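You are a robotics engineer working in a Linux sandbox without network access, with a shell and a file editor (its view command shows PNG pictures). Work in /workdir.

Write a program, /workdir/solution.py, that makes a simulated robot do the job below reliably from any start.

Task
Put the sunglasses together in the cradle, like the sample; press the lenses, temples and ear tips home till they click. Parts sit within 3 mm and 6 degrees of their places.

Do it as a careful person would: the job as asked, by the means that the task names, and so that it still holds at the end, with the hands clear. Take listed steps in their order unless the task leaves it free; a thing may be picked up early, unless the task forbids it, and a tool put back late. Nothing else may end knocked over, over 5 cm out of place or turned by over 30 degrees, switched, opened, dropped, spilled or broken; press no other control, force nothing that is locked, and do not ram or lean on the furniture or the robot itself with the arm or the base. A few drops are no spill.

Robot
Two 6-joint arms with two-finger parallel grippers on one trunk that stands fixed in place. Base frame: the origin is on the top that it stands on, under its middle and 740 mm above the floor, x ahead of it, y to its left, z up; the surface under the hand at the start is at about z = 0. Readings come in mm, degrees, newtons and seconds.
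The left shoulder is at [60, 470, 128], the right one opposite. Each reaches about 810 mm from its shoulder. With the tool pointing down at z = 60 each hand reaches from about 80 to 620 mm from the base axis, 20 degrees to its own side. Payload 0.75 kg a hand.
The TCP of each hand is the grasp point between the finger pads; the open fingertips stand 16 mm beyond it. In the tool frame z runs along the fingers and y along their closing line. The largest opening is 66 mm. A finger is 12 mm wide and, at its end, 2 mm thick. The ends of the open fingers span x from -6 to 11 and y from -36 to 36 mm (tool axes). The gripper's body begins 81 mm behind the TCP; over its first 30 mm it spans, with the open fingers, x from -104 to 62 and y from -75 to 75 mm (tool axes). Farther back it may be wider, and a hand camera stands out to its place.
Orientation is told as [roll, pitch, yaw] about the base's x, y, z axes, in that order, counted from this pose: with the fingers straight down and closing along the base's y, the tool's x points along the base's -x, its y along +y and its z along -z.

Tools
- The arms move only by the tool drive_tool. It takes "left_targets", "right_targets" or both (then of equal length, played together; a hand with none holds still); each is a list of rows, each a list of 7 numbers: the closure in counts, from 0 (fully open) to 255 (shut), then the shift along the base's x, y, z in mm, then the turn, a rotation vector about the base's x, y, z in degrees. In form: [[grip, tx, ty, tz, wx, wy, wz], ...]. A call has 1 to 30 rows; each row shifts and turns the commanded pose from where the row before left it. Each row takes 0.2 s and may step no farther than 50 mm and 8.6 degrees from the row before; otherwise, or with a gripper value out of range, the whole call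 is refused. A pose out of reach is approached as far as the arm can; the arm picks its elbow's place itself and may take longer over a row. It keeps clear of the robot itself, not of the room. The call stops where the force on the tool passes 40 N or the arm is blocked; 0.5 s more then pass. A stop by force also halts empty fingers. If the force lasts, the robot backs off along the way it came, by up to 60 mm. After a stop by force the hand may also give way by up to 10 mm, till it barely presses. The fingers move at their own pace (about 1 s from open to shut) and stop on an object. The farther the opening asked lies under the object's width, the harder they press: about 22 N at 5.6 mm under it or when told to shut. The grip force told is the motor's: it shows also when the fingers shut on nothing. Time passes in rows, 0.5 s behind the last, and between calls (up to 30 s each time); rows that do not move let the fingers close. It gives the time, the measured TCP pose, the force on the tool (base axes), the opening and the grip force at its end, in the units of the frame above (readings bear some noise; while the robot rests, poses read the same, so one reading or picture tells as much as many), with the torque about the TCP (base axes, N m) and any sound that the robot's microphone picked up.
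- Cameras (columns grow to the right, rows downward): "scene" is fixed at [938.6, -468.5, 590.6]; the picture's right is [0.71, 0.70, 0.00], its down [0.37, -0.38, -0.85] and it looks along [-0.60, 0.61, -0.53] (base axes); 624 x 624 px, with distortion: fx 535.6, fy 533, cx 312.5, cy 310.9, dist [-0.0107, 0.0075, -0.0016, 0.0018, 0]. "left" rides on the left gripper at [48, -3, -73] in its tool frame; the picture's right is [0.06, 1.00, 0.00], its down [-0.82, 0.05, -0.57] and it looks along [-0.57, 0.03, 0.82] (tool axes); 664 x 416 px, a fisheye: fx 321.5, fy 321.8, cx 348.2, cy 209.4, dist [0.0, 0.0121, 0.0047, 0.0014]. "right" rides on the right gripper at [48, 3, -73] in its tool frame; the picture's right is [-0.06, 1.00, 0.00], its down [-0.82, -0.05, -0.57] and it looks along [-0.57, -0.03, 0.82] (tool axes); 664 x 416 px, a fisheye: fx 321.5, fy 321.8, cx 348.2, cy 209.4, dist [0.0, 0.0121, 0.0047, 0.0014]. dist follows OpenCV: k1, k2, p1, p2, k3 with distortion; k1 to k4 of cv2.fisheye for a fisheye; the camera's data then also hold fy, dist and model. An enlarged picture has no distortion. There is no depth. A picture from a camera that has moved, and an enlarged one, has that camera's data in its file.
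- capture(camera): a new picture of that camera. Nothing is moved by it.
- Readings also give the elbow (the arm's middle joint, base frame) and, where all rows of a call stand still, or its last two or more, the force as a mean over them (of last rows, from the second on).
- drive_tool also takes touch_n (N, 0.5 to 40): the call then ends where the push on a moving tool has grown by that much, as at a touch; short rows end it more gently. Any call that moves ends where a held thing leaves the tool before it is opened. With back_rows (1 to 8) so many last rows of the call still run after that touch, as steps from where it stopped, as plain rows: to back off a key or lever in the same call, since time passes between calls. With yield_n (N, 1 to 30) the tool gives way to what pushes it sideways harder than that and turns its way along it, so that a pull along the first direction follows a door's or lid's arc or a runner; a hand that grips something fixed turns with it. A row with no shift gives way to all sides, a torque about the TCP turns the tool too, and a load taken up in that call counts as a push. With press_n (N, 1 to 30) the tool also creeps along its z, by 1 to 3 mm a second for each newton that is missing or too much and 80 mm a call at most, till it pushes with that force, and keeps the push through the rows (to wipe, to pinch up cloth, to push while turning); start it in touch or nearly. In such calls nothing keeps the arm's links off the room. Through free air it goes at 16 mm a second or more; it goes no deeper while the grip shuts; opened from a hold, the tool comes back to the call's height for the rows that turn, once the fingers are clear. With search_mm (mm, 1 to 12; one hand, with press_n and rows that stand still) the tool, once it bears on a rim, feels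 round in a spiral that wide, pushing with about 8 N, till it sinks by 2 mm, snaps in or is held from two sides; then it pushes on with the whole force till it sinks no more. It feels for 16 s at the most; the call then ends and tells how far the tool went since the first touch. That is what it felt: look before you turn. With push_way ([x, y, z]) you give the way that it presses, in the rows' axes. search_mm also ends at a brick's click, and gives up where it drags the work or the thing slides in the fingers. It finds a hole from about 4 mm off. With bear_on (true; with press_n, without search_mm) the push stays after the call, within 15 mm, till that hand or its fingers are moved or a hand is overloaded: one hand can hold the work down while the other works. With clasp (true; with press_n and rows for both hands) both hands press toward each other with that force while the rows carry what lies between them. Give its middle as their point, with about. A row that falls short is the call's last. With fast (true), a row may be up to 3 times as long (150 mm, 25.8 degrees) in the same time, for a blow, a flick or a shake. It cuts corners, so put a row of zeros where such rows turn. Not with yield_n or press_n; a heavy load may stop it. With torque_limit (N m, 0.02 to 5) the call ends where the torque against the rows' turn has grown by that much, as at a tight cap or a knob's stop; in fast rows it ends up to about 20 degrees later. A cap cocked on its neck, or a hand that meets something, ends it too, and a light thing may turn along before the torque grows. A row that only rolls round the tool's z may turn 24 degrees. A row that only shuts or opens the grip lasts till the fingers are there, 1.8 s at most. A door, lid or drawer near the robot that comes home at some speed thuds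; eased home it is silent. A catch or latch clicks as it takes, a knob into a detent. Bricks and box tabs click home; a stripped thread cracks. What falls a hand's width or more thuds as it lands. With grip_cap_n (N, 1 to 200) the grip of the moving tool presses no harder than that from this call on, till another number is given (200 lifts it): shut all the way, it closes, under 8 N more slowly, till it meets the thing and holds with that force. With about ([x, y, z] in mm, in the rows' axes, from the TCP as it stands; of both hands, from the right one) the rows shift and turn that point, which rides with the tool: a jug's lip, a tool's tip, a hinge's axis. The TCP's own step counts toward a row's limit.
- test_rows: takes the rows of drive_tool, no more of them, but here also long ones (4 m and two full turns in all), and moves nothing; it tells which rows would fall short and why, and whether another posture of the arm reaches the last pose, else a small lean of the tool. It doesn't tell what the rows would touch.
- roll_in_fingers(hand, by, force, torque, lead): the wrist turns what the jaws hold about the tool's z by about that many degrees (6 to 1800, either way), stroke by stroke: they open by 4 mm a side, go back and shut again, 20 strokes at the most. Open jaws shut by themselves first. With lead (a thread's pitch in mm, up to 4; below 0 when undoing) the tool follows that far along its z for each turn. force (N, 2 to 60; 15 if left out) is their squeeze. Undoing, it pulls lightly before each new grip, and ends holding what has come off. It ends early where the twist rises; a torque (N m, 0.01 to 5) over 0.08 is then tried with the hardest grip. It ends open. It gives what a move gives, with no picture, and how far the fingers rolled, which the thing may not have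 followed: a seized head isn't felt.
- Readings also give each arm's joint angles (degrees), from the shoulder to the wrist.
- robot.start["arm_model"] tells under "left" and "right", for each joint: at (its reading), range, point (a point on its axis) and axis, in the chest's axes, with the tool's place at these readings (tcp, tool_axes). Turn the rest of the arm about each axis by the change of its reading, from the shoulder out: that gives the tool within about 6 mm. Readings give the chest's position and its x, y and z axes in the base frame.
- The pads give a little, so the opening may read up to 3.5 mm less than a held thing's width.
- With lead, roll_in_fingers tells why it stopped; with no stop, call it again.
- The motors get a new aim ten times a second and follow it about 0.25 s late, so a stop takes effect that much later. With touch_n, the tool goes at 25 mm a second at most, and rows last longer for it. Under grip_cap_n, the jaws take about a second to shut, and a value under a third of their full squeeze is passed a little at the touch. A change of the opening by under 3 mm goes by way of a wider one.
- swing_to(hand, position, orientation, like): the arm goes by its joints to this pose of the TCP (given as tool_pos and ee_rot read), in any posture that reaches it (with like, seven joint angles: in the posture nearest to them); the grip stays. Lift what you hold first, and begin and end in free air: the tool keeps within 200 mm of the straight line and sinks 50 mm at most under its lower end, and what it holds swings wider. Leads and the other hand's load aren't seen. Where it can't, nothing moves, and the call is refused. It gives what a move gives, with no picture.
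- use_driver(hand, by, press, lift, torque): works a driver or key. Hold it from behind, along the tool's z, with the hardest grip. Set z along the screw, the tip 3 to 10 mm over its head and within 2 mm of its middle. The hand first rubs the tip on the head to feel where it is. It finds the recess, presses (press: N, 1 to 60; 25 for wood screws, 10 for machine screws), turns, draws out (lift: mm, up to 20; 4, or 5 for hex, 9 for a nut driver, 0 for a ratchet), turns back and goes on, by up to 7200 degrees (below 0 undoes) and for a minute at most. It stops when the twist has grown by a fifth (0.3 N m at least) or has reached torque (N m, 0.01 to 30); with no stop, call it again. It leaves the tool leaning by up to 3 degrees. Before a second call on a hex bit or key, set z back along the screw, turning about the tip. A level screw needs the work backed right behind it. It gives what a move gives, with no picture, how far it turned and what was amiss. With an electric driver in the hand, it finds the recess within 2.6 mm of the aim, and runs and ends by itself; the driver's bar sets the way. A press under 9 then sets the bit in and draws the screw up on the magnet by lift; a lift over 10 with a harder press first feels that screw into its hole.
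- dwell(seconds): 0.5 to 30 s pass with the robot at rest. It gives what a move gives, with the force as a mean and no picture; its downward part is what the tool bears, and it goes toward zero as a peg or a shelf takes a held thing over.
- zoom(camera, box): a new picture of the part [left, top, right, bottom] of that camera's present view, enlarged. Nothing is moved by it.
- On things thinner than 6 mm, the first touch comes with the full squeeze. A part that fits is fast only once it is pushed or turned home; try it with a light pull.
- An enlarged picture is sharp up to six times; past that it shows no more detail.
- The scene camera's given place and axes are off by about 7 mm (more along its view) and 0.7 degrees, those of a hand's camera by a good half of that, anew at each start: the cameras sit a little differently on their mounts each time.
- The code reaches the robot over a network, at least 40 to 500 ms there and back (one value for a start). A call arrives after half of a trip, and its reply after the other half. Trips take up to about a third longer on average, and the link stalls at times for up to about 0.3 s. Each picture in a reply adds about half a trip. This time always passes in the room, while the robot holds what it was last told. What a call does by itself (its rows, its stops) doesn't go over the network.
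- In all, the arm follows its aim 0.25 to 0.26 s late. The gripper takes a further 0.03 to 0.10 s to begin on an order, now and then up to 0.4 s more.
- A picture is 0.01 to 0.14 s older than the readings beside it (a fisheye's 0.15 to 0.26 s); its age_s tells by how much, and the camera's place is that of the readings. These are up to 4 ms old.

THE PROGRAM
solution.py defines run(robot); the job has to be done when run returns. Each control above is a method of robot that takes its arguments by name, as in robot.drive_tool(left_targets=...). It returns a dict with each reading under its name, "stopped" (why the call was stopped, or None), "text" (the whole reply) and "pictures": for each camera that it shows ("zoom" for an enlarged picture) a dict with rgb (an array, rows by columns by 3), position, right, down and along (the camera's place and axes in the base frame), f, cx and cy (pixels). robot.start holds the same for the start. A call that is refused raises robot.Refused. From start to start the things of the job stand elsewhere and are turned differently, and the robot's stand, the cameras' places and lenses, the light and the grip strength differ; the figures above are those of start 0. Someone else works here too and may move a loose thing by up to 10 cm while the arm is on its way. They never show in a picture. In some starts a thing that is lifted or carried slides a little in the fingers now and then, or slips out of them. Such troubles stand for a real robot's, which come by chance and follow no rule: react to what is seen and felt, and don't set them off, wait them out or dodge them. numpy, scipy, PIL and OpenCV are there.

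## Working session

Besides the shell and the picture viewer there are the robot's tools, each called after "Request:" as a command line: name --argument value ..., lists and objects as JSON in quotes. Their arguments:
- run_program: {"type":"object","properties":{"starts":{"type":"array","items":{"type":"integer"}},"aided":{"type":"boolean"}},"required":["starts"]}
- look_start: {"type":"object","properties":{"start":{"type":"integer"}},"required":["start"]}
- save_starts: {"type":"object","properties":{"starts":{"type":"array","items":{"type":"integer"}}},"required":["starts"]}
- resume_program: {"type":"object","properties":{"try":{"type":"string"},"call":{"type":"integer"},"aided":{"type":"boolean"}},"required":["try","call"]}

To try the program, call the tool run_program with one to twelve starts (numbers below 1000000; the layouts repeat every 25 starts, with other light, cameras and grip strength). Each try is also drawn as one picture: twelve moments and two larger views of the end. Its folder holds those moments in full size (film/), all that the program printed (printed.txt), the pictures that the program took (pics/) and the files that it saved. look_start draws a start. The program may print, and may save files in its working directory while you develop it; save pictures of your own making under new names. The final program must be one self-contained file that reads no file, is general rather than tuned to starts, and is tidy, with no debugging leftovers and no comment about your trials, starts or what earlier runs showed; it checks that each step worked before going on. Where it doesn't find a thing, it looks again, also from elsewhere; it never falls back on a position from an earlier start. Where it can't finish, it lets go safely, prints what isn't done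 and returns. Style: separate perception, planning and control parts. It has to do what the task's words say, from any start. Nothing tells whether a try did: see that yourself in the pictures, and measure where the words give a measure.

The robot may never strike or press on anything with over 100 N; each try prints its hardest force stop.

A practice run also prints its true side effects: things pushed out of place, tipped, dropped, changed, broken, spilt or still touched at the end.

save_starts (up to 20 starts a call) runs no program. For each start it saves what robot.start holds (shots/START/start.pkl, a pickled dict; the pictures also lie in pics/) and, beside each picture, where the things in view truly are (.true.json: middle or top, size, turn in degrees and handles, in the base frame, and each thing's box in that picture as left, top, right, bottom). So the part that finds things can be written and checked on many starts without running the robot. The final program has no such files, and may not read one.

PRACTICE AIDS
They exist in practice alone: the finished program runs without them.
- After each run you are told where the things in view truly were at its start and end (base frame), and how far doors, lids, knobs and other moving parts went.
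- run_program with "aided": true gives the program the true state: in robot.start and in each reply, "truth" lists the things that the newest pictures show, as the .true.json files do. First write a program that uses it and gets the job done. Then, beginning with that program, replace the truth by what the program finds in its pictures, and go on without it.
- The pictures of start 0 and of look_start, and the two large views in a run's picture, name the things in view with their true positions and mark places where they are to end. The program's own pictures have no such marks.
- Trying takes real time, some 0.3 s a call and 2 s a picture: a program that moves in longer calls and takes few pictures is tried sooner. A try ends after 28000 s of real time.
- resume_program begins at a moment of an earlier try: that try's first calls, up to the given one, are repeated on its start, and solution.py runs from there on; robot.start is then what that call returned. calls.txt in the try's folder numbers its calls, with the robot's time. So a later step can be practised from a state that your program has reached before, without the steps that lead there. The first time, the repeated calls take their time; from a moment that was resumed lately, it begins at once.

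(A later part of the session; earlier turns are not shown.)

View /tmp/m.jpg

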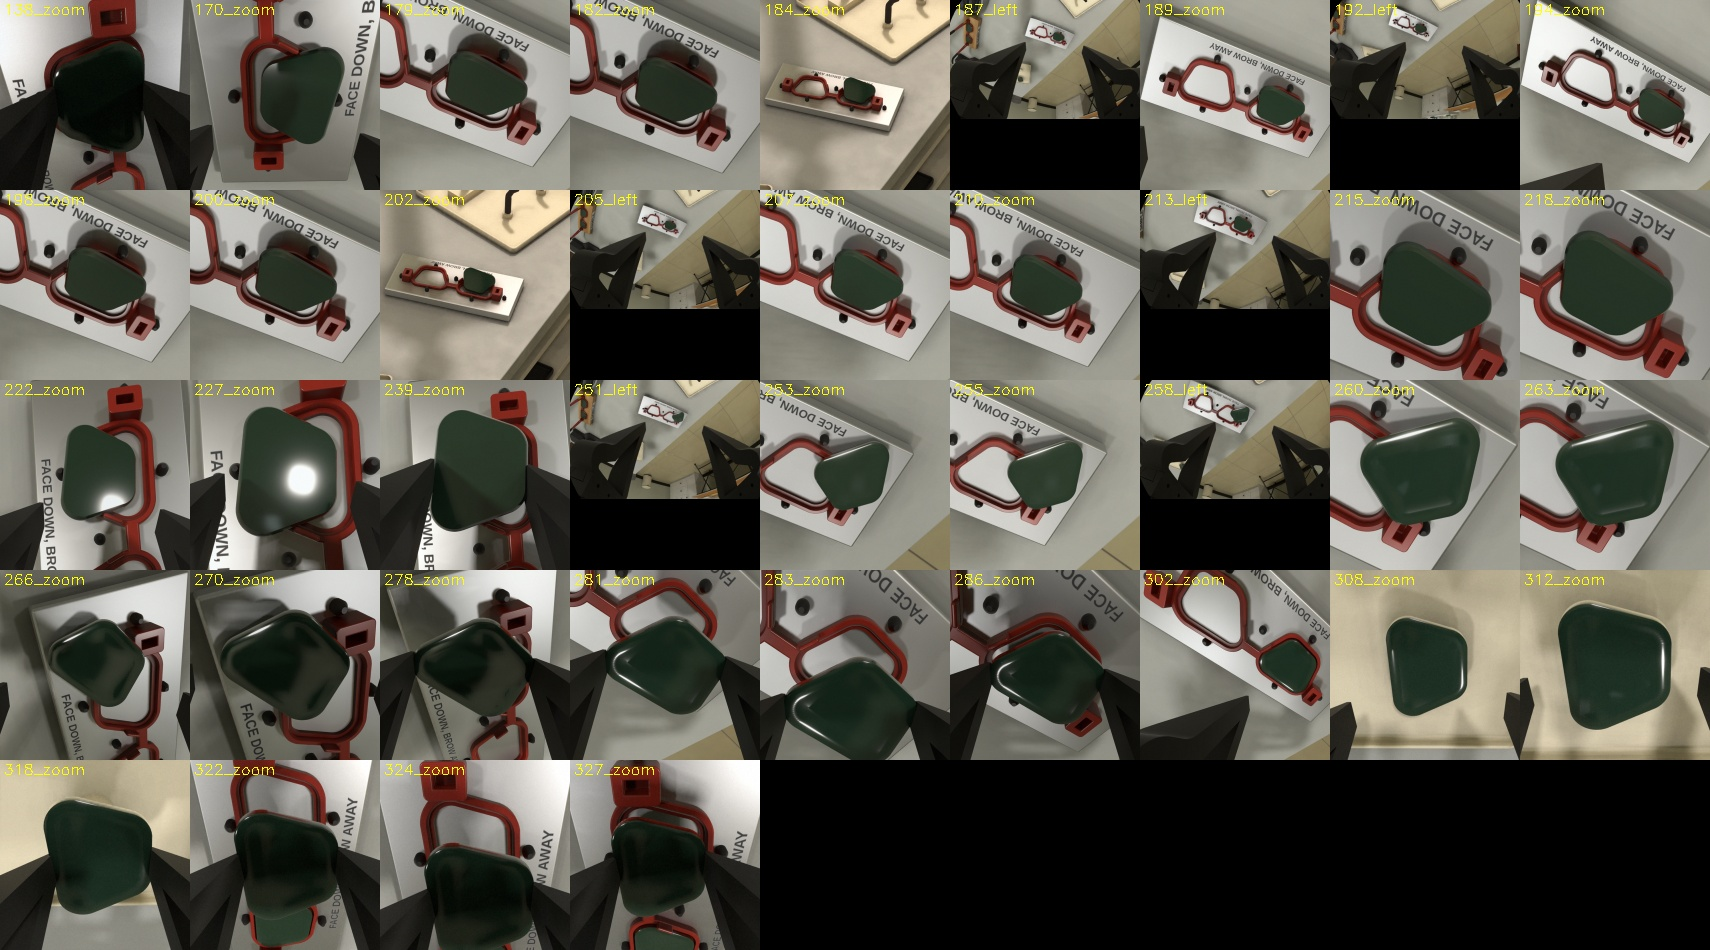

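View /workdir/runs/046_start237/film.png

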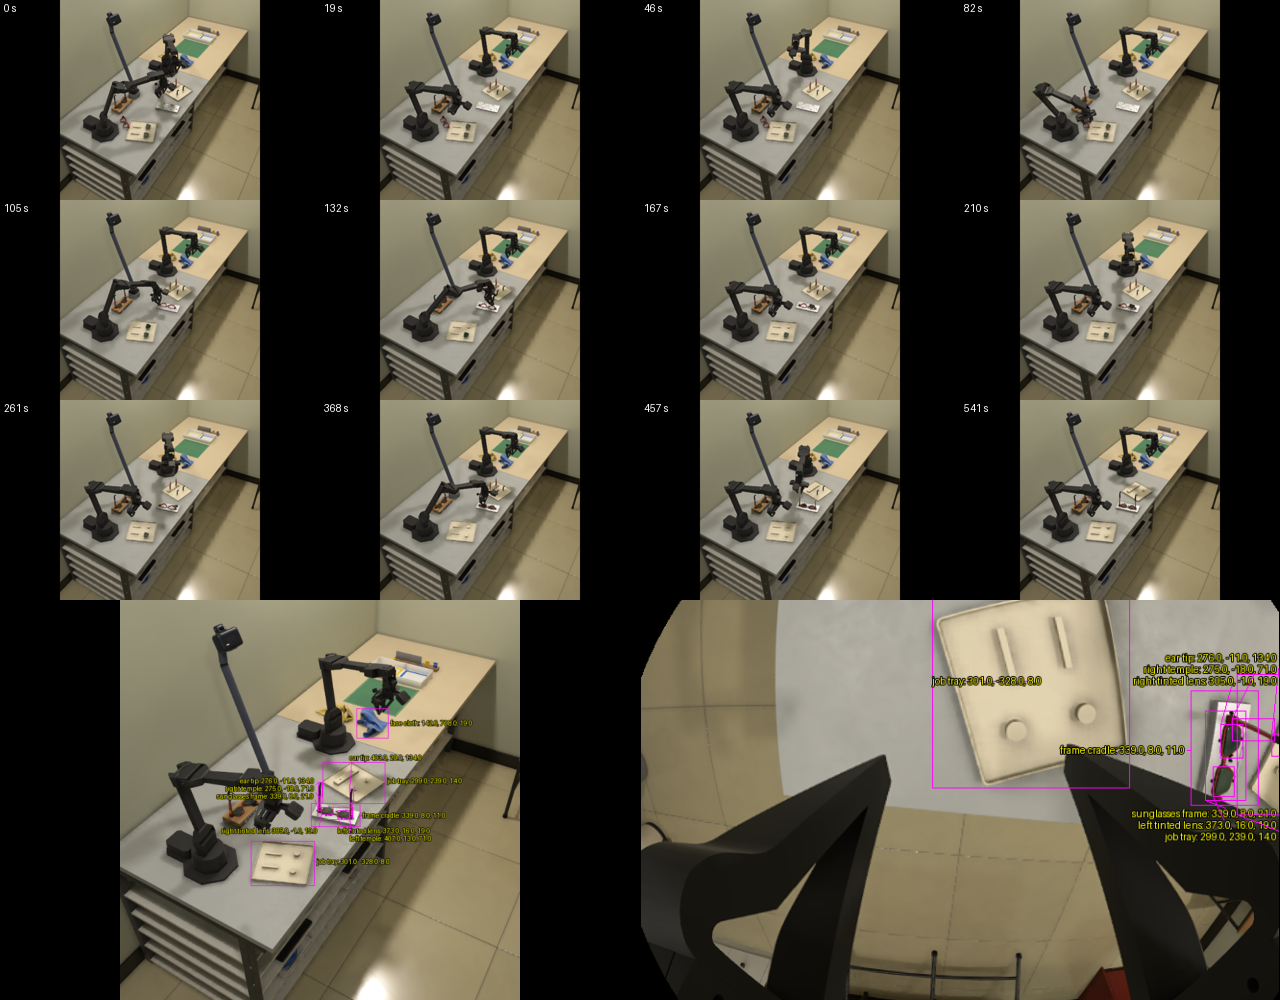

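Request:
run_program --starts '[247,248,249,250,251,252,253,254,255,256,257,258]'

```text
start 247: the program ran to its end; ended at 540 s after 376 calls; force stops 0; side effects: none; picture: runs/047_start247/film.png
truly, at the start (base frame, mm): frame cradle middle [174.0, -44.0, 11.0], turned 154.0 degrees; sunglasses frame middle [-95.0, -149.0, 13.0], turned 126.0 degrees; left tinted lens middle [100.0, -233.0, 19.0], turned 97.0 degrees; right tinted lens middle [110.0, -321.0, 19.0], turned 97.0 degrees; left temple middle [90.0, 192.0, 62.0], turned 109.0 degrees; right temple middle [65.0, 266.0, 62.0], turned 109.0 degrees; ear tip middle [178.0, 221.0, 41.0], turned 109.0 degrees; ear tip middle [152.0, 296.0, 41.0], turned 109.0 degrees; job tray middle [120.0, 243.0, 14.0], turned 109.0 degrees; job tray middle [61.0, -282.0, 8.0], turned 97.0 degrees
truly, at the end (base frame, mm): frame cradle middle [174.0, -44.0, 11.0], turned 154.0 degrees; sunglasses frame middle [174.0, -43.0, 21.0], turned 155.0 degrees; left tinted lens middle [205.0, -58.0, 19.0], turned 154.0 degrees; right tinted lens middle [142.0, -28.0, 19.0], turned 154.0 degrees; left temple middle [230.0, -81.0, 71.0], turned 155.0 degrees; right temple middle [108.0, -23.0, 71.0], turned 153.0 degrees; ear tip middle [231.0, -74.0, 134.0], turned 155.0 degrees; ear tip middle [113.0, -18.0, 134.0], turned 154.0 degrees; job tray middle [121.0, 241.0, 14.0], turned 108.0 degrees; job tray middle [61.0, -282.0, 8.0], turned 97.0 degrees

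start 248: the program ran to its end; ended at 470 s after 399 calls; force stops 0; side effects: none; picture: runs/047_start248/film.png
truly, at the start (base frame, mm): frame cradle middle [159.0, -26.0, 11.0], turned -55.0 degrees; sunglasses frame middle [-37.0, 142.0, 7.0], turned -8.0 degrees; left tinted lens middle [42.0, 234.0, 19.0], turned -88.0 degrees; right tinted lens middle [39.0, 322.0, 19.0], turned -88.0 degrees; left temple middle [110.0, -263.0, 62.0], turned -96.0 degrees; right temple middle [102.0, -341.0, 62.0], turned -96.0 degrees; ear tip middle [19.0, -252.0, 41.0], turned -96.0 degrees; ear tip middle [10.0, -332.0, 41.0], turned -96.0 degrees; job tray middle [61.0, -297.0, 14.0], turned -96.0 degrees; face cloth middle [258.0, -758.0, 19.0], its own corners [[304.0, -859.0, 3.0], [311.0, -722.0, 6.0], [221.0, -630.0, 3.0], [181.0, -810.0, 4.0]], 32% lying open; lens towel middle [439.0, -754.0, 14.0], its own corners [[399.0, -726.0, 4.0], [375.0, -671.0, 22.0], [562.0, -745.0, 1.0], [469.0, -865.0, 4.0]], 37% lying open; job tray middle [86.0, 280.0, 8.0], turned -88.0 degrees
truly, at the end (base frame, mm): frame cradle middle [159.0, -26.0, 11.0], turned -55.0 degrees; sunglasses frame middle [160.0, -25.0, 21.0], turned -55.0 degrees; left tinted lens middle [140.0, 4.0, 19.0], turned -55.0 degrees; right tinted lens middle [179.0, -53.0, 19.0], turned -55.0 degrees; left temple middle [129.0, 37.0, 71.0], turned -55.0 degrees; right temple middle [207.0, -74.0, 71.0], turned -55.0 degrees; ear tip middle [125.0, 31.0, 135.0], turned -58.0 degrees; ear tip middle [199.0, -77.0, 134.0], turned -56.0 degrees; job tray middle [86.0, 280.0, 8.0], turned -88.0 degrees; job tray middle [60.0, -297.0, 14.0], turned -97.0 degrees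; face cloth middle [258.0, -758.0, 19.0], its own corners [[304.0, -859.0, 3.0], [311.0, -722.0, 6.0], [221.0, -630.0, 3.0], [181.0, -810.0, 4.0]], 32% lying open; lens towel middle [439.0, -754.0, 14.0], its own corners [[399.0, -726.0, 4.0], [375.0, -671.0, 22.0], [562.0, -745.0, 1.0], [469.0, -865.0, 4.0]], 37% lying open
right ear tip: the right arm falls short
right ear tip: the right arm falls short

start 249: the program ran to its end; ended at 536 s after 358 calls; force stops 0; side effects: none; picture: runs/047_start249/film.png
truly, at the start (base frame, mm): frame cradle middle [162.0, -37.0, 11.0], turned 163.0 degrees; sunglasses frame middle [-29.0, -209.0, 14.0], turned -99.0 degrees; left tinted lens middle [136.0, -233.0, 19.0], turned 87.0 degrees; right tinted lens middle [132.0, -322.0, 19.0], turned 87.0 degrees; left temple middle [111.0, 223.0, 62.0], turned 95.0 degrees; right temple middle [104.0, 301.0, 62.0], turned 95.0 degrees; ear tip middle [203.0, 230.0, 41.0], turned 95.0 degrees; ear tip middle [196.0, 310.0, 41.0], turned 95.0 degrees; job tray middle [153.0, 266.0, 14.0], turned 95.0 degrees; job tray middle [90.0, -275.0, 8.0], turned 87.0 degrees
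truly, at the end (base frame, mm): frame cradle middle [162.0, -37.0, 11.0], turned 163.0 degrees; sunglasses frame middle [163.0, -36.0, 21.0], turned 162.0 degrees; left tinted lens middle [196.0, -47.0, 19.0], turned 163.0 degrees; right tinted lens middle [129.0, -26.0, 19.0], turned 163.0 degrees; left temple middle [224.0, -67.0, 71.0], turned 164.0 degrees; right temple middle [95.0, -26.0, 71.0], turned 163.0 degrees; ear tip middle [224.0, -59.0, 134.0], turned 162.0 degrees; ear tip middle [99.0, -19.0, 134.0], turned 164.0 degrees; job tray middle [154.0, 264.0, 14.0], turned 94.0 degrees; job tray middle [90.0, -275.0, 8.0], turned 87.0 degrees

start 250: the program ran to its end; ended at 540 s after 400 calls; force stops 0; side effects: none; picture: runs/047_start250/film.png
truly, at the start (base frame, mm): frame cradle middle [418.0, 111.0, 11.0], turned -135.0 degrees; sunglasses frame middle [240.0, -226.0, 20.0], turned -94.0 degrees; left tinted lens middle [354.0, -172.0, 19.0], turned 116.0 degrees; right tinted lens middle [392.0, -252.0, 19.0], turned 116.0 degrees; left temple middle [333.0, 305.0, 62.0], turned 87.0 degrees; right temple middle [337.0, 383.0, 62.0], turned 87.0 degrees; ear tip middle [425.0, 299.0, 41.0], turned 87.0 degrees; ear tip middle [430.0, 379.0, 41.0], turned 87.0 degrees; job tray middle [333.0, -232.0, 8.0], turned 116.0 degrees; job tray middle [380.0, 342.0, 14.0], turned 87.0 degrees; mounted sample middle [93.0, 150.0, 90.0], turned 97.0 degrees
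truly, at the end (base frame, mm): frame cradle middle [418.0, 111.0, 11.0], turned -135.0 degrees; sunglasses frame middle [419.0, 111.0, 21.0], turned -135.0 degrees; left tinted lens middle [444.0, 136.0, 19.0], turned -135.0 degrees; right tinted lens middle [394.0, 87.0, 19.0], turned -135.0 degrees; left temple middle [474.0, 152.0, 71.0], turned -134.0 degrees; right temple middle [378.0, 57.0, 71.0], turned -136.0 degrees; ear tip middle [467.0, 155.0, 134.0], turned -133.0 degrees; ear tip middle [374.0, 63.0, 134.0], turned -134.0 degrees; job tray middle [380.0, 342.0, 14.0], turned 87.0 degrees; job tray middle [333.0, -232.0, 8.0], turned 116.0 degrees; mounted sample middle [93.0, 150.0, 90.0], turned 97.0 degrees
right lens: it has slid in the fingers

start 251: the program ran to its end; ended at 453 s after 342 calls; force stops 0; side effects: none; picture: runs/047_start251/film.png
truly, at the start (base frame, mm): frame cradle middle [177.0, 9.0, 11.0], turned -58.0 degrees; sunglasses frame middle [-46.0, -279.0, 17.0], turned -14.0 degrees; left tinted lens middle [82.0, -241.0, 19.0], turned 88.0 degrees; right tinted lens middle [79.0, -330.0, 19.0], turned 88.0 degrees; left temple middle [5.0, 255.0, 62.0], turned 65.0 degrees; right temple middle [39.0, 326.0, 62.0], turned 65.0 degrees; ear tip middle [89.0, 215.0, 41.0], turned 65.0 degrees; ear tip middle [123.0, 288.0, 41.0], turned 65.0 degrees; job tray middle [63.0, 271.0, 14.0], turned 65.0 degrees; job tray middle [36.0, -284.0, 8.0], turned 88.0 degrees
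truly, at the end (base frame, mm): frame cradle middle [177.0, 9.0, 11.0], turned -58.0 degrees; sunglasses frame middle [178.0, 8.0, 21.0], turned -57.0 degrees; left tinted lens middle [159.0, 38.0, 19.0], turned -57.0 degrees; right tinted lens middle [196.0, -21.0, 19.0], turned -57.0 degrees; left temple middle [149.0, 71.0, 71.0], turned -57.0 degrees; right temple middle [223.0, -43.0, 71.0], turned -57.0 degrees; ear tip middle [144.0, 65.0, 134.0], turned -58.0 degrees; ear tip middle [216.0, -45.0, 134.0], turned -57.0 degrees; job tray middle [63.0, 266.0, 14.0], turned 64.0 degrees; job tray middle [36.0, -284.0, 8.0], turned 88.0 degrees

start 252: the program ran to its end; ended at 401 s after 351 calls; force stops 0; side effects: none; picture: runs/047_start252/film.png
truly, at the start (base frame, mm): frame cradle middle [188.0, -43.0, 11.0], turned 81.0 degrees; sunglasses frame middle [-38.0, -263.0, 20.0], turned -157.0 degrees; left tinted lens middle [91.0, -226.0, 19.0], turned 86.0 degrees; right tinted lens middle [84.0, -314.0, 19.0], turned 86.0 degrees; left temple middle [106.0, 184.0, 62.0], turned 91.0 degrees; right temple middle [105.0, 262.0, 62.0], turned 91.0 degrees; ear tip middle [198.0, 185.0, 41.0], turned 91.0 degrees; ear tip middle [197.0, 265.0, 41.0], turned 91.0 degrees; job tray middle [150.0, 224.0, 14.0], turned 91.0 degrees; job tray middle [43.0, -266.0, 8.0], turned 86.0 degrees
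truly, at the end (base frame, mm): frame cradle middle [188.0, -43.0, 11.0], turned 81.0 degrees; sunglasses frame middle [187.0, -43.0, 21.0], turned 80.0 degrees; left tinted lens middle [181.0, -77.0, 19.0], turned 79.0 degrees; right tinted lens middle [193.0, -9.0, 19.0], turned 80.0 degrees; left temple middle [165.0, -108.0, 71.0], turned 80.0 degrees; right temple middle [189.0, 25.0, 71.0], turned 81.0 degrees; ear tip middle [173.0, -107.0, 134.0], turned 80.0 degrees; ear tip middle [195.0, 22.0, 134.0], turned 80.0 degrees; job tray middle [152.0, 220.0, 14.0], turned 90.0 degrees; job tray middle [43.0, -266.0, 8.0], turned 86.0 degrees

start 253: the program ran to its end; ended at 488 s after 324 calls; force stops 0; side effects: none; picture: runs/047_start253/film.png
truly, at the start (base frame, mm): frame cradle middle [212.0, 35.0, 11.0], turned -88.0 degrees; sunglasses frame middle [397.0, -5.0, 7.0], turned 111.0 degrees; left tinted lens middle [319.0, -178.0, 19.0], turned 104.0 degrees; right tinted lens middle [340.0, -264.0, 19.0], turned 104.0 degrees; left temple middle [239.0, 302.0, 62.0], turned 73.0 degrees; right temple middle [262.0, 377.0, 62.0], turned 73.0 degrees; ear tip middle [327.0, 274.0, 41.0], turned 73.0 degrees; ear tip middle [350.0, 351.0, 41.0], turned 73.0 degrees; job tray middle [294.0, 326.0, 14.0], turned 73.0 degrees; job tray middle [286.0, -232.0, 8.0], turned 104.0 degrees; mounted sample middle [56.0, 162.0, 90.0], turned 102.0 degrees
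truly, at the end (base frame, mm): frame cradle middle [212.0, 35.0, 11.0], turned -88.0 degrees; sunglasses frame middle [211.0, 36.0, 21.0], turned -89.0 degrees; left tinted lens middle [210.0, 71.0, 19.0], turned -88.0 degrees; right tinted lens middle [212.0, 1.0, 19.0], turned -88.0 degrees; left temple middle [220.0, 104.0, 71.0], turned -88.0 degrees; right temple middle [223.0, -32.0, 71.0], turned -87.0 degrees; ear tip middle [213.0, 101.0, 134.0], turned -87.0 degrees; ear tip middle [216.0, -30.0, 134.0], turned -88.0 degrees; job tray middle [296.0, 324.0, 14.0], turned 73.0 degrees; job tray middle [286.0, -232.0, 8.0], turned 104.0 degrees

start 254: the program ran to its end; ended at 501 s after 349 calls; force stops 0; side effects: none; picture: runs/047_start254/film.png
truly, at the start (base frame, mm): frame cradle middle [301.0, 16.0, 11.0], turned 24.0 degrees; sunglasses frame middle [160.0, -281.0, 14.0], turned -26.0 degrees; left tinted lens middle [343.0, -234.0, 19.0], turned 93.0 degrees; right tinted lens middle [348.0, -322.0, 19.0], turned 93.0 degrees; left temple middle [385.0, 246.0, 62.0], turned 86.0 degrees; right temple middle [390.0, 325.0, 62.0], turned 86.0 degrees; ear tip middle [477.0, 240.0, 41.0], turned 86.0 degrees; ear tip middle [482.0, 319.0, 41.0], turned 86.0 degrees; job tray middle [432.0, 283.0, 14.0], turned 86.0 degrees; job tray middle [301.0, -281.0, 8.0], turned 93.0 degrees; mounted sample middle [111.0, -45.0, 90.0], turned 85.0 degrees
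truly, at the end (base frame, mm): frame cradle middle [301.0, 16.0, 11.0], turned 24.0 degrees; sunglasses frame middle [302.0, 17.0, 21.0], turned 26.0 degrees; left tinted lens middle [271.0, 1.0, 19.0], turned 25.0 degrees; right tinted lens middle [333.0, 32.0, 19.0], turned 27.0 degrees; left temple middle [236.0, -4.0, 71.0], turned 24.0 degrees; right temple middle [358.0, 56.0, 71.0], turned 27.0 degrees; ear tip middle [242.0, -10.0, 134.0], turned 25.0 degrees; ear tip middle [359.0, 48.0, 134.0], turned 26.0 degrees; job tray middle [301.0, -281.0, 8.0], turned 93.0 degrees; job tray middle [432.0, 282.0, 14.0], turned 86.0 degrees; face cloth middle [242.0, 758.0, 19.0], its own corners [[196.0, 859.0, 3.0], [189.0, 722.0, 6.0], [279.0, 630.0, 3.0], [319.0, 810.0, 4.0]], 32% lying open

start 255: the program ran to its end; ended at 434 s after 330 calls; force stops 0; side effects: none; picture: runs/047_start255/film.png
truly, at the start (base frame, mm): frame cradle middle [427.0, -57.0, 11.0], turned -170.0 degrees; sunglasses frame middle [224.0, -402.0, 18.0], turned 69.0 degrees; left tinted lens middle [352.0, -257.0, 19.0], turned 102.0 degrees; right tinted lens middle [370.0, -344.0, 19.0], turned 102.0 degrees; left temple middle [325.0, 181.0, 62.0], turned 80.0 degrees; right temple middle [338.0, 258.0, 62.0], turned 80.0 degrees; ear tip middle [415.0, 164.0, 41.0], turned 80.0 degrees; ear tip middle [429.0, 243.0, 41.0], turned 80.0 degrees; job tray middle [376.0, 212.0, 14.0], turned 80.0 degrees; job tray middle [317.0, -309.0, 8.0], turned 102.0 degrees; mounted sample middle [63.0, -175.0, 90.0], turned 117.0 degrees
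truly, at the end (base frame, mm): frame cradle middle [427.0, -57.0, 11.0], turned -170.0 degrees; sunglasses frame middle [428.0, -56.0, 21.0], turned -171.0 degrees; left tinted lens middle [462.0, -51.0, 19.0], turned -171.0 degrees; right tinted lens middle [393.0, -62.0, 19.0], turned -170.0 degrees; left temple middle [496.0, -56.0, 71.0], turned -171.0 degrees; right temple middle [362.0, -77.0, 71.0], turned -170.0 degrees; ear tip middle [493.0, -49.0, 134.0], turned -170.0 degrees; ear tip middle [363.0, -70.0, 134.0], turned -171.0 degrees; job tray middle [317.0, -309.0, 8.0], turned 102.0 degrees; job tray middle [375.0, 210.0, 14.0], turned 80.0 degrees; face cloth middle [192.0, 708.0, 19.0], its own corners [[146.0, 809.0, 3.0], [139.0, 672.0, 6.0], [229.0, 580.0, 3.0], [269.0, 760.0, 4.0]], 32% lying open

start 256: the program ran to its end; ended at 480 s after 373 calls; force stops 0; side effects: none; picture: runs/047_start256/film.png
truly, at the start (base frame, mm): frame cradle middle [191.0, 71.0, 11.0], turned 76.0 degrees; sunglasses frame middle [212.0, 249.0, 17.0], turned -168.0 degrees; left tinted lens middle [90.0, 265.0, 19.0], turned -90.0 degrees; right tinted lens middle [90.0, 354.0, 19.0], turned -90.0 degrees; left temple middle [141.0, -205.0, 62.0], turned -75.0 degrees; right temple middle [162.0, -281.0, 62.0], turned -75.0 degrees; ear tip middle [52.0, -229.0, 41.0], turned -75.0 degrees; ear tip middle [73.0, -306.0, 41.0], turned -75.0 degrees; mounted sample middle [395.0, -73.0, 90.0], turned -105.0 degrees; job tray middle [108.0, -255.0, 14.0], turned -75.0 degrees; job tray middle [135.0, 309.0, 8.0], turned -90.0 degrees
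truly, at the end (base frame, mm): frame cradle middle [191.0, 71.0, 11.0], turned 76.0 degrees; sunglasses frame middle [192.0, 70.0, 21.0], turned 76.0 degrees; left tinted lens middle [183.0, 36.0, 19.0], turned 76.0 degrees; right tinted lens middle [200.0, 104.0, 19.0], turned 76.0 degrees; left temple middle [165.0, 7.0, 71.0], turned 75.0 degrees; right temple middle [199.0, 138.0, 71.0], turned 76.0 degrees; ear tip middle [173.0, 7.0, 134.0], turned 75.0 degrees; ear tip middle [205.0, 135.0, 134.0], turned 76.0 degrees; job tray middle [135.0, 309.0, 8.0], turned -90.0 degrees; job tray middle [110.0, -253.0, 14.0], turned -75.0 degrees; face cloth middle [258.0, -758.0, 19.0], its own corners [[304.0, -859.0, 3.0], [311.0, -722.0, 6.0], [221.0, -630.0, 3.0], [182.0, -810.0, 4.0]], 32% lying open; mounted sample middle [395.0, -73.0, 90.0], turned -105.0 degrees; lens towel middle [439.0, -753.0, 14.0], its own corners [[399.0, -726.0, 4.0], [375.0, -671.0, 22.0], [562.0, -745.0, 1.0], [469.0, -865.0, 4.0]], 37% lying open
right lens: it has slid in the fingers

start 257: the program ran to its end; ended at 553 s after 426 calls; force stops 0; side effects: none; picture: runs/047_start257/film.png
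truly, at the start (base frame, mm): frame cradle middle [436.0, 48.0, 11.0], turned -60.0 degrees; sunglasses frame middle [264.0, -3.0, 7.0], turned 85.0 degrees; left tinted lens middle [423.0, -291.0, 19.0], turned 78.0 degrees; right tinted lens middle [404.0, -378.0, 19.0], turned 78.0 degrees; left temple middle [380.0, 256.0, 62.0], turned 99.0 degrees; right temple middle [367.0, 334.0, 62.0], turned 99.0 degrees; ear tip middle [471.0, 270.0, 41.0], turned 99.0 degrees; ear tip middle [458.0, 349.0, 41.0], turned 99.0 degrees; job tray middle [418.0, 302.0, 14.0], turned 99.0 degrees; mounted sample middle [131.0, -143.0, 90.0], turned 101.0 degrees; job tray middle [370.0, -325.0, 8.0], turned 78.0 degrees
truly, at the end (base frame, mm): frame cradle middle [436.0, 48.0, 11.0], turned -60.0 degrees; sunglasses frame middle [435.0, 48.0, 21.0], turned -60.0 degrees; left tinted lens middle [417.0, 78.0, 19.0], turned -61.0 degrees; right tinted lens middle [452.0, 18.0, 19.0], turned -60.0 degrees; left temple middle [410.0, 112.0, 71.0], turned -60.0 degrees; right temple middle [477.0, -6.0, 71.0], turned -60.0 degrees; ear tip middle [405.0, 106.0, 134.0], turned -60.0 degrees; ear tip middle [470.0, -7.0, 135.0], turned -60.0 degrees; job tray middle [370.0, -325.0, 8.0], turned 78.0 degrees; job tray middle [418.0, 303.0, 14.0], turned 99.0 degrees; mounted sample middle [131.0, -143.0, 90.0], turned 101.0 degrees; face cloth middle [242.0, 758.0, 19.0], its own corners [[196.0, 859.0, 3.0], [189.0, 722.0, 6.0], [279.0, 630.0, 3.0], [319.0, 810.0, 4.0]], 32% lying open
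right lens: it has slid in the fingers
right temple: it has slid in the fingers
right temple: it has slid in the fingers

start 258: the program ran to its end; ended at 482 s after 421 calls; force stops 0; side effects: none; picture: runs/047_start258/film.png
truly, at the start (base frame, mm): frame cradle middle [466.0, -26.0, 11.0], turned -73.0 degrees; sunglasses frame middle [401.0, -335.0, 14.0], turned 91.0 degrees; left tinted lens middle [326.0, -309.0, 19.0], turned 91.0 degrees; right tinted lens middle [328.0, -398.0, 19.0], turned 91.0 degrees; left temple middle [336.0, 184.0, 62.0], turned 118.0 degrees; right temple middle [299.0, 254.0, 62.0], turned 118.0 degrees; ear tip middle [418.0, 226.0, 41.0], turned 118.0 degrees; ear tip middle [381.0, 297.0, 41.0], turned 118.0 degrees; job tray middle [357.0, 240.0, 14.0], turned 118.0 degrees; mounted sample middle [61.0, -186.0, 90.0], turned 52.0 degrees; job tray middle [283.0, -355.0, 8.0], turned 91.0 degrees
truly, at the end (base frame, mm): frame cradle middle [464.0, -28.0, 11.0], turned -74.0 degrees; sunglasses frame middle [464.0, -27.0, 21.0], turned -74.0 degrees; left tinted lens middle [454.0, 6.0, 19.0], turned -76.0 degrees; right tinted lens middle [473.0, -60.0, 19.0], turned -74.0 degrees; left temple middle [455.0, 41.0, 71.0], turned -74.0 degrees; right temple middle [492.0, -89.0, 71.0], turned -74.0 degrees; ear tip middle [449.0, 37.0, 135.0], turned -75.0 degrees; ear tip middle [485.0, -89.0, 134.0], turned -75.0 degrees; job tray middle [283.0, -355.0, 8.0], turned 91.0 degrees; job tray middle [357.0, 242.0, 14.0], turned 117.0 degrees; face cloth middle [192.0, 708.0, 19.0], its own corners [[146.0, 809.0, 3.0], [139.0, 672.0, 6.0], [229.0, 580.0, 3.0], [269.0, 760.0,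 4.0]], 32% lying open; mounted sample middle [61.0, -186.0, 90.0], turned 52.0 degrees
```

```bash
cd /workdir && md5sum solution.py dev/solution_046.py && wc -l solution.py && python -m py_compile solution.py && echo compiled; grep -n -i -E "open\(|pickle|imwrite|imread|DEV|truth|\.save\(" solution.py | head; echo ---; cat dev/tol.py; echo ---; cat dev/r046.txt; echo ---; ls runs | tail -14; ls runs/047_start254
```

```text
3b4e0bcb96b38a3e1d62348a6cf2571e  solution.py
3b4e0bcb96b38a3e1d62348a6cf2571e  dev/solution_046.py
2247 solution.py
compiled
86:    """Standard deviations of a pose."""
900:    def assume(self, name, frame, deviations):
907:        self.loosen(name, deviations)
915:    def loosen(self, name, deviations, about=np.eye(4)):
917:        root = adjoint(about) * deviations
950:            for joint, deviations in enumerate(self.JOINT_DOUBTS):
951:                self.belief.assume((side, joint), pose(), deviations)
1017:    def put(self, name, parent, frame, deviations):
1019:        self.belief.assume(name, frame, deviations)
1124:        """The standard deviation, in mm, of a thing's place before a camera."""
---
"""usage: tol.py FILE ; lines: start | cradle x y yaw | frame | Llens | Rlens | Ltemple | Rtemple | tip | tip"""
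import sys, numpy as np
rows=[[np.array(p.split(),float) for p in l.split('|')] for l in open(sys.argv[1]) if l.strip()]
def rel(a,b):
    t=np.radians(a[2]); R=np.array([[np.cos(t),np.sin(t)],[-np.sin(t),np.cos(t)]])
    return np.r_[R@(b[:2]-a[:2]),(b[2]-a[2]+180)%360-180]
F=np.array([[rel(r[2],p) for p in r[2:]] for r in rows]); C=np.array([[rel(r[1],p) for p in r[2:]] for r in rows])
m=F.mean(0); nom=np.zeros((7,3))
for i in (1,3,5):
    x=(m[i+1,0]-m[i,0])/2; y=(m[i,1]+m[i+1,1])/2; nom[i]=(-x,y,0); nom[i+1]=(x,y,0)
print(nom.round(1).tolist())
for r,f,c in zip(rows,F-nom,C-nom):
    print(int(r[0][0]),'from cradle: mm',np.linalg.norm(c[:,:2],axis=1).round(1),'deg',abs(c[:,2]).max(),' from frame max',np.linalg.norm(f[:,:2],axis=1).max().round(1))
print('rigid fit of the whole glasses, from the cradle')
for r,c in zip(rows,C-nom):
    A=np.vstack([np.c_[np.ones(7),np.zeros(7),-nom[:,1]],np.c_[np.zeros(7),np.ones(7),nom[:,0]]])
    s=np.linalg.lstsq(A,np.r_[c[:,0],c[:,1]],rcond=None)[0]; d=(A@s).reshape(2,7)
    print(int(r[0][0]),s[:2].round(1),np.degrees(s[2]).round(1),'max',np.linalg.norm(d,axis=0).max().round(1))
---
235|377 142 -177|378 143 -177|413 145 -177|343 141 -177|446 136 -177|311 129 -177|443 143 -175|313 137 -177
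236|454 -22 146|454 -22 147|483 -40 148|425 -3 148|505 -67 148|391 6 146|508 -60 147|397 11 147
237|339 8 -167|339 8 -167|373 16 -166|305 -1 -166|407 13 -166|275 -18 -165|403 20 -167|276 -11 -166
238|438 -104 19|438 -104 21|405 -116 20|470 -91 19|371 -118 20|498 -70 20|376 -124 20|498 -78 19
239|301 -90 29|300 -90 30|270 -107 29|331 -73 29|237 -115 29|354 -48 29|242 -120 29|356 -55 29
240|289 -26 -13|290 -25 -13|256 -17 -14|323 -33 -14|226 0 -14|358 -31 -12|226 -7 -15|354 -38 -12
241|424 19 -2|424 20 -3|389 22 -3|459 19 -3|357 34 -3|492 27 -2|359 26 -4|490 20 -2
242|168 -24 77|168 -24 78|160 -58 78|175 10 78|143 -88 77|172 44 77|150 -88 77|179 40 77
243|175 41 -35|176 41 -35|147 60 -34|204 21 -35|126 88 -34|237 11 -35|124 80 -35|231 6 -33
244|277 -45 -163|277 -45 -162|310 -35 -162|244 -56 -162|345 -34 -163|216 -76 -163|340 -28 -163|216 -68 -164
245|167 -23 146|167 -22 146|196 -41 146|138 -3 147|218 -68 147|105 7 145|220 -61 146|111 12 146
246|456 -56 17|455 -55 17|422 -65 17|488 -45 18|387 -65 18|516 -25 16|392 -72 18|516 -33 16
---
046_start245
046_start246
047_start247
047_start248
047_start249
047_start250
047_start251
047_start252
047_start253
047_start254
047_start255
047_start256
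047_start257
047_start258
calls.txt
film
film.png
pics
printed.txt
solution.py
```

View /workdir/runs/047_start254/film.png

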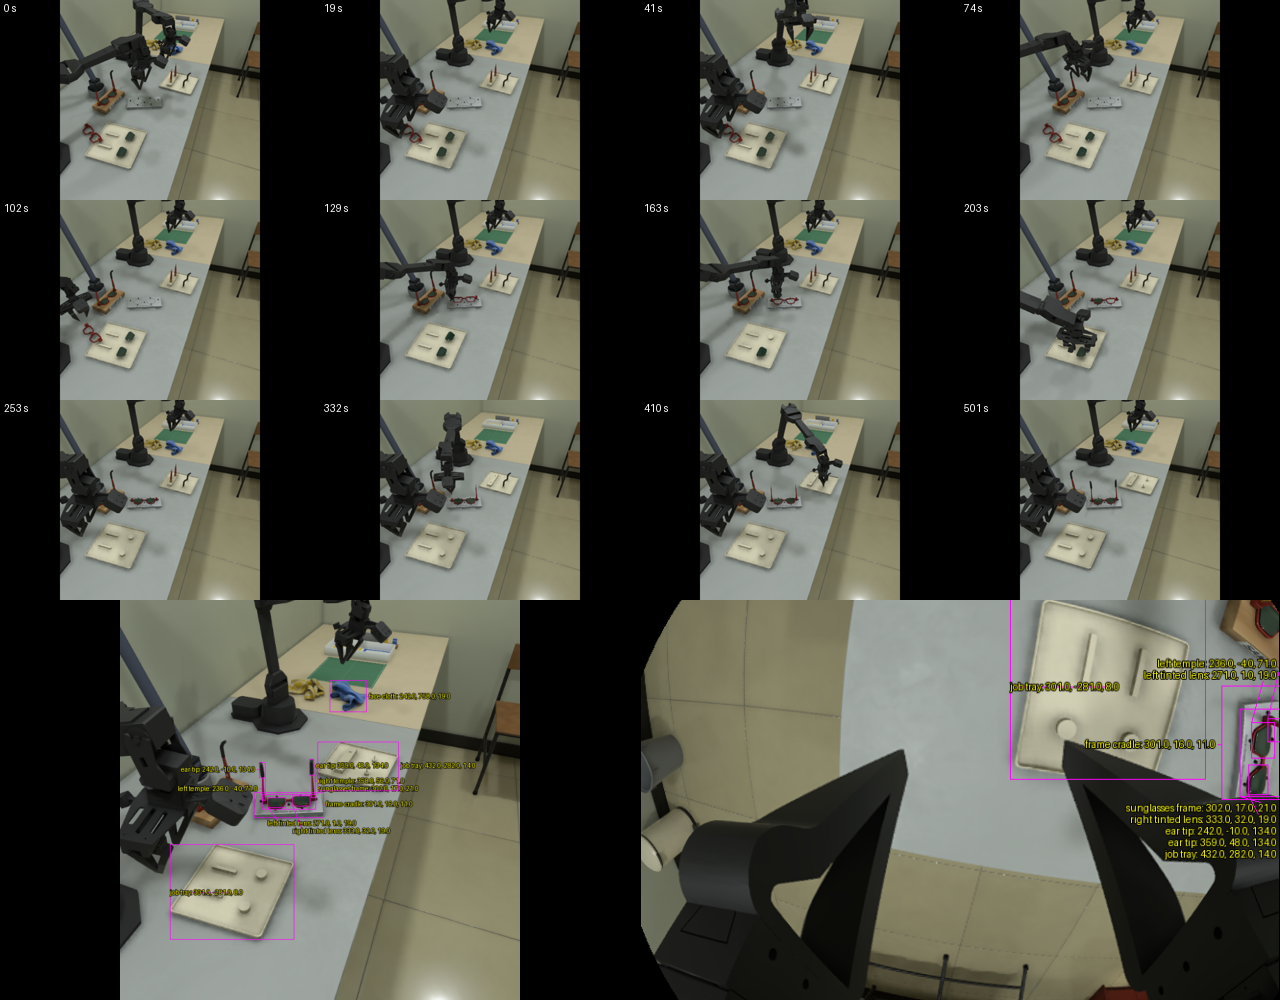

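```bash
cd /workdir && echo "254|301 16 24|302 17 26|271 1 25|333 32 27|236 -4 24|358 56 27|242 -10 25|359 48 26" > dev/r047_254.txt && cat dev/r040.txt dev/r041.txt dev/r043.txt dev/r046.txt dev/r047_254.txt > /tmp/all.txt && python dev/tol.py /tmp/all.txt; ls runs/047_start254/film; cat runs/047_start254/printed.txt; for s in $(seq 247 258); do md5sum runs/047_start$s/solution.py; done | cut -c1-32 | sort | uniq -c
```

```text
[[0.0, 0.0, 0.0], [-34.7, -0.0, 0.0], [34.7, -0.0, 0.0], [-67.7, 10.3, 0.0], [67.7, 10.3, 0.0], [-65.5, 3.0, 0.0], [65.5, 3.0, 0.0]]
199 from cradle: mm [1.  0.2 1.8 0.9 2.  1.3 2.7] deg 2.0  from frame max 1.0
200 from cradle: mm [1.  0.6 1.6 0.9 1.2 0.9 1.6] deg 2.0  from frame max 0.8
201 from cradle: mm [1.4 1.3 1.6 0.7 1.3 0.5 0.9] deg 1.0  from frame max 1.0
202 from cradle: mm [1.  0.8 0.5 1.9 1.6 1.4 1.3] deg 2.0  from frame max 0.9
203 from cradle: mm [0.  0.7 0.4 0.1 0.9 0.7 0.7] deg 2.0  from frame max 0.9
204 from cradle: mm [0.  0.7 0.3 0.2 1.  1.  0.5] deg 2.0  from frame max 1.0
205 from cradle: mm [1.  1.1 1.3 1.7 2.1 1.5 2.5] deg 2.0  from frame max 1.1
206 from cradle: mm [1.4 1.1 1.1 0.6 1.3 1.3 1.5] deg 2.0  from frame max 0.9
207 from cradle: mm [1.  1.1 1.3 0.2 0.9 0.8 1.4] deg 1.0  from frame max 1.4
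208 from cradle: mm [1.  1.2 0.2 1.  0.9 0.8 0.8] deg 1.0  from frame max 1.3
209 from cradle: mm [0.  0.9 0.5 1.1 0.4 1.1 0.3] deg 2.0  from frame max 1.1
210 from cradle: mm [1.4 1.3 1.  1.1 1.4 0.7 1.4] deg 3.0  from frame max 0.9
211 from cradle: mm [0.  0.4 0.6 0.6 0.6 0.3 0.8] deg 1.0  from frame max 0.8
212 from cradle: mm [0.  1.2 1.2 2.1 2.3 1.8 1.6] deg 2.0  from frame max 1.1
213 from cradle: mm [1.  1.3 0.3 2.4 2.2 2.5 1.5] deg 3.0  from frame max 1.0
214 from cradle: mm [1.  1.1 0.9 2.  2.  2.5 1.4] deg 2.0  from frame max 1.1
215 from cradle: mm [1.  1.1 1.4 2.3 2.3 2.6 2.4] deg 3.0  from frame max 0.5
216 from cradle: mm [1.  0.4 0.7 0.8 1.1 0.7 0.7] deg 1.0  from frame max 0.7
217 from cradle: mm [1.4 2.2 1.4 2.8 2.2 3.4 2.6] deg 4.0  from frame max 1.1
218 from cradle: mm [1.  0.5 1.1 0.5 2.9 1.  2.7] deg 2.0  from frame max 1.3
219 from cradle: mm [1.  0.8 1.6 1.6 1.6 2.  2.1] deg 2.0  from frame max 1.4
220 from cradle: mm [1.4 1.5 1.2 1.8 2.6 2.2 1.9] deg 2.0  from frame max 1.1
221 from cradle: mm [1.  0.8 1.2 1.6 1.  2.  0.8] deg 1.0  from frame max 1.4
222 from cradle: mm [0.  0.8 0.3 0.6 0.6 0.6 0.2] deg 1.0  from frame max 0.8
223 from cradle: mm [1.  0.6 1.5 0.8 1.8 0.6 1.4] deg 3.0  from frame max 1.0
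224 from cradle: mm [1.4 1.4 1.5 1.4 1.3 1.6 1.7] deg 1.0  from frame max 0.6
225 from cradle: mm [0.  0.7 0.7 0.4 1.1 0.5 1.4] deg 2.0  from frame max 1.1
227 from cradle: mm [0.  0.7 0.9 1.3 0.7 0.9 1.1] deg 2.0  from frame max 1.1
228 from cradle: mm [1.4 0.8 1.4 1.3 1.7 1.6 1.9] deg 3.0  from frame max 0.9
229 from cradle: mm [1.4 1.1 1.3 1.3 1.3 1.5 0.5] deg 2.0  from frame max 1.1
230 from cradle: mm [1.4 1.5 1.3 0.6 1.4 1.2 1.6] deg 1.0  from frame max 0.8
231 from cradle: mm [1.  1.4 0.9 1.  1.3 1.2 1.1] deg 2.0  from frame max 1.1
232 from cradle: mm [1.  0.6 1.3 1.  1.8 1.1 1.5] deg 2.0  from frame max 1.2
233 from cradle: mm [0.  0.9 0.9 1.  1.6 1.7 1.3] deg 3.0  from frame max 0.9
234 from cradle: mm [0.  0.5 1.  0.5 0.6 0.4 1.1] deg 1.0  from frame max 1.1
235 from cradle: mm [1.4 1.8 1.  1.1 1.4 0.7 1.9] deg 2.0  from frame max 0.8
236 from cradle: mm [0.  1.4 0.5 1.5 1.8 1.7 1.6] deg 2.0  from frame max 0.9
237 from cradle: mm [0.  0.3 1.2 0.4 0.8 0.5 1.4] deg 2.0  from frame max 1.4
238 from cradle: mm [0.  0.7 1.9 1.7 2.4 1.7 2.1] deg 2.0  from frame max 0.8
239 from cradle: mm [1.  0.7 0.4 1.2 1.3 0.9 1.1] deg 1.0  from frame max 1.0
240 from cradle: mm [1.4 1.5 0.8 1.  0.7 1.4 0.5] deg 2.0  from frame max 1.3
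241 from cradle: mm [1.  1.8 1.3 2.4 0.1 1.8 0.5] deg 2.0  from frame max 0.9
242 from cradle: mm [0.  0.3 0.8 0.4 1.3 0.9 1. ] deg 1.0  from frame max 1.6
243 from cradle: mm [1.  1.  0.6 0.7 0.8 1.4 0.6] deg 2.0  from frame max 1.1
244 from cradle: mm [0.  0.3 0.9 1.  1.6 0.9 1.3] deg 1.0  from frame max 0.7
245 from cradle: mm [1.  1.4 0.6 1.5 0.6 1.1 0.8] deg 1.0  from frame max 0.7
246 from cradle: mm [1.4 1.4 1.5 1.6 2.3 0.6 2.1] deg 1.0  from frame max 0.9
254 from cradle: mm [1.4 1.9 1.9 2.1 3.2 2.9 2.7] deg 3.0  from frame max 1.0
rigid fit of the whole glasses, from the cradle
199 [ 0.5 -0.8] -1.3 max 2.4
200 [-0.8 -0.6] -0.7 max 1.6
201 [-0.3  1. ] 0.2 max 1.3
202 [-0.5 -0.1] 1.2 max 1.6
203 [ 0.4 -0.1] -0.3 max 0.6
204 [ 0.2 -0.1] -0.4 max 0.7
205 [ 0.5 -0.3] -1.6 max 2.3
206 [-0.9  0.7] -0.1 max 1.2
207 [-0.7 -0.4] -0.5 max 1.2
208 [-0.6 -0.1] 0.5 max 1.0
209 [-0.3 -0.4] 0.3 max 0.8
210 [-0.9 -0.7] -0.2 max 1.3
211 [ 0.2 -0.3] -0.1 max 0.6
212 [ 0.1 -0. ] -1.7 max 2.0
213 [0.3 0.5] -1.7 max 2.6
214 [-0.4  0.3] -1.6 max 2.3
215 [0.9 0.1] 1.9 max 2.4
216 [-0.7  0.1] 0.1 max 0.7
217 [-1.   0.4] -2.3 max 3.2
218 [0.1 0.9] 1.4 max 2.6
219 [-1. -0.] -1.3 max 1.8
220 [ 1.  -0.1] -1.5 max 2.3
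221 [-1.   0.5] -0.6 max 1.5
222 [-0.3 -0.1] 0.3 max 0.6
223 [-0.7  0.7] 0.5 max 1.6
224 [-0.8 -1.2] 0.0 max 1.4
225 [0.  0.3] 0.7 max 1.1
227 [0.3 0.2] -0.7 max 1.1
228 [-0.9 -1. ] -0.3 max 1.6
229 [ 0.7 -0.9] 0.3 max 1.5
230 [ 0.8 -1. ] -0.2 max 1.5
231 [-0.9 -0.4] -0.4 max 1.3
232 [-0.6 -1. ] -0.5 max 1.6
233 [-0.2  0.1] 1.1 max 1.5
234 [0.4 0.4] 0.3 max 0.8
235 [-1.  -0.9] -0.1 max 1.4
236 [ 0.2 -0.1] 1.4 max 1.7
237 [0.3 0.4] 0.5 max 1.0
238 [0.  0.3] 1.7 max 2.4
239 [-0.6  0.2] 0.7 max 1.2
240 [0.4 0.9] -0.4 max 1.4
241 [0.1 1.2] -0.8 max 2.1
242 [-0.3  0.4] 0.4 max 1.0
243 [0.7 0.2] 0.3 max 0.9
244 [-0.   0.3] 0.9 max 1.4
245 [ 0.5 -0.9] 0.4 max 1.4
246 [-0.8  1.3] 0.3 max 1.8
254 [1.  0.2] 2.3 max 3.0
00_0s.png
01_19s.png
02_41s.png
03_74s.png
04_102s.png
05_129s.png
06_163s.png
07_203s.png
08_253s.png
09_332s.png
10_410s.png
11_501s.png
     12 3b4e0bcb96b38a3e1d62348a6cf2571e
```

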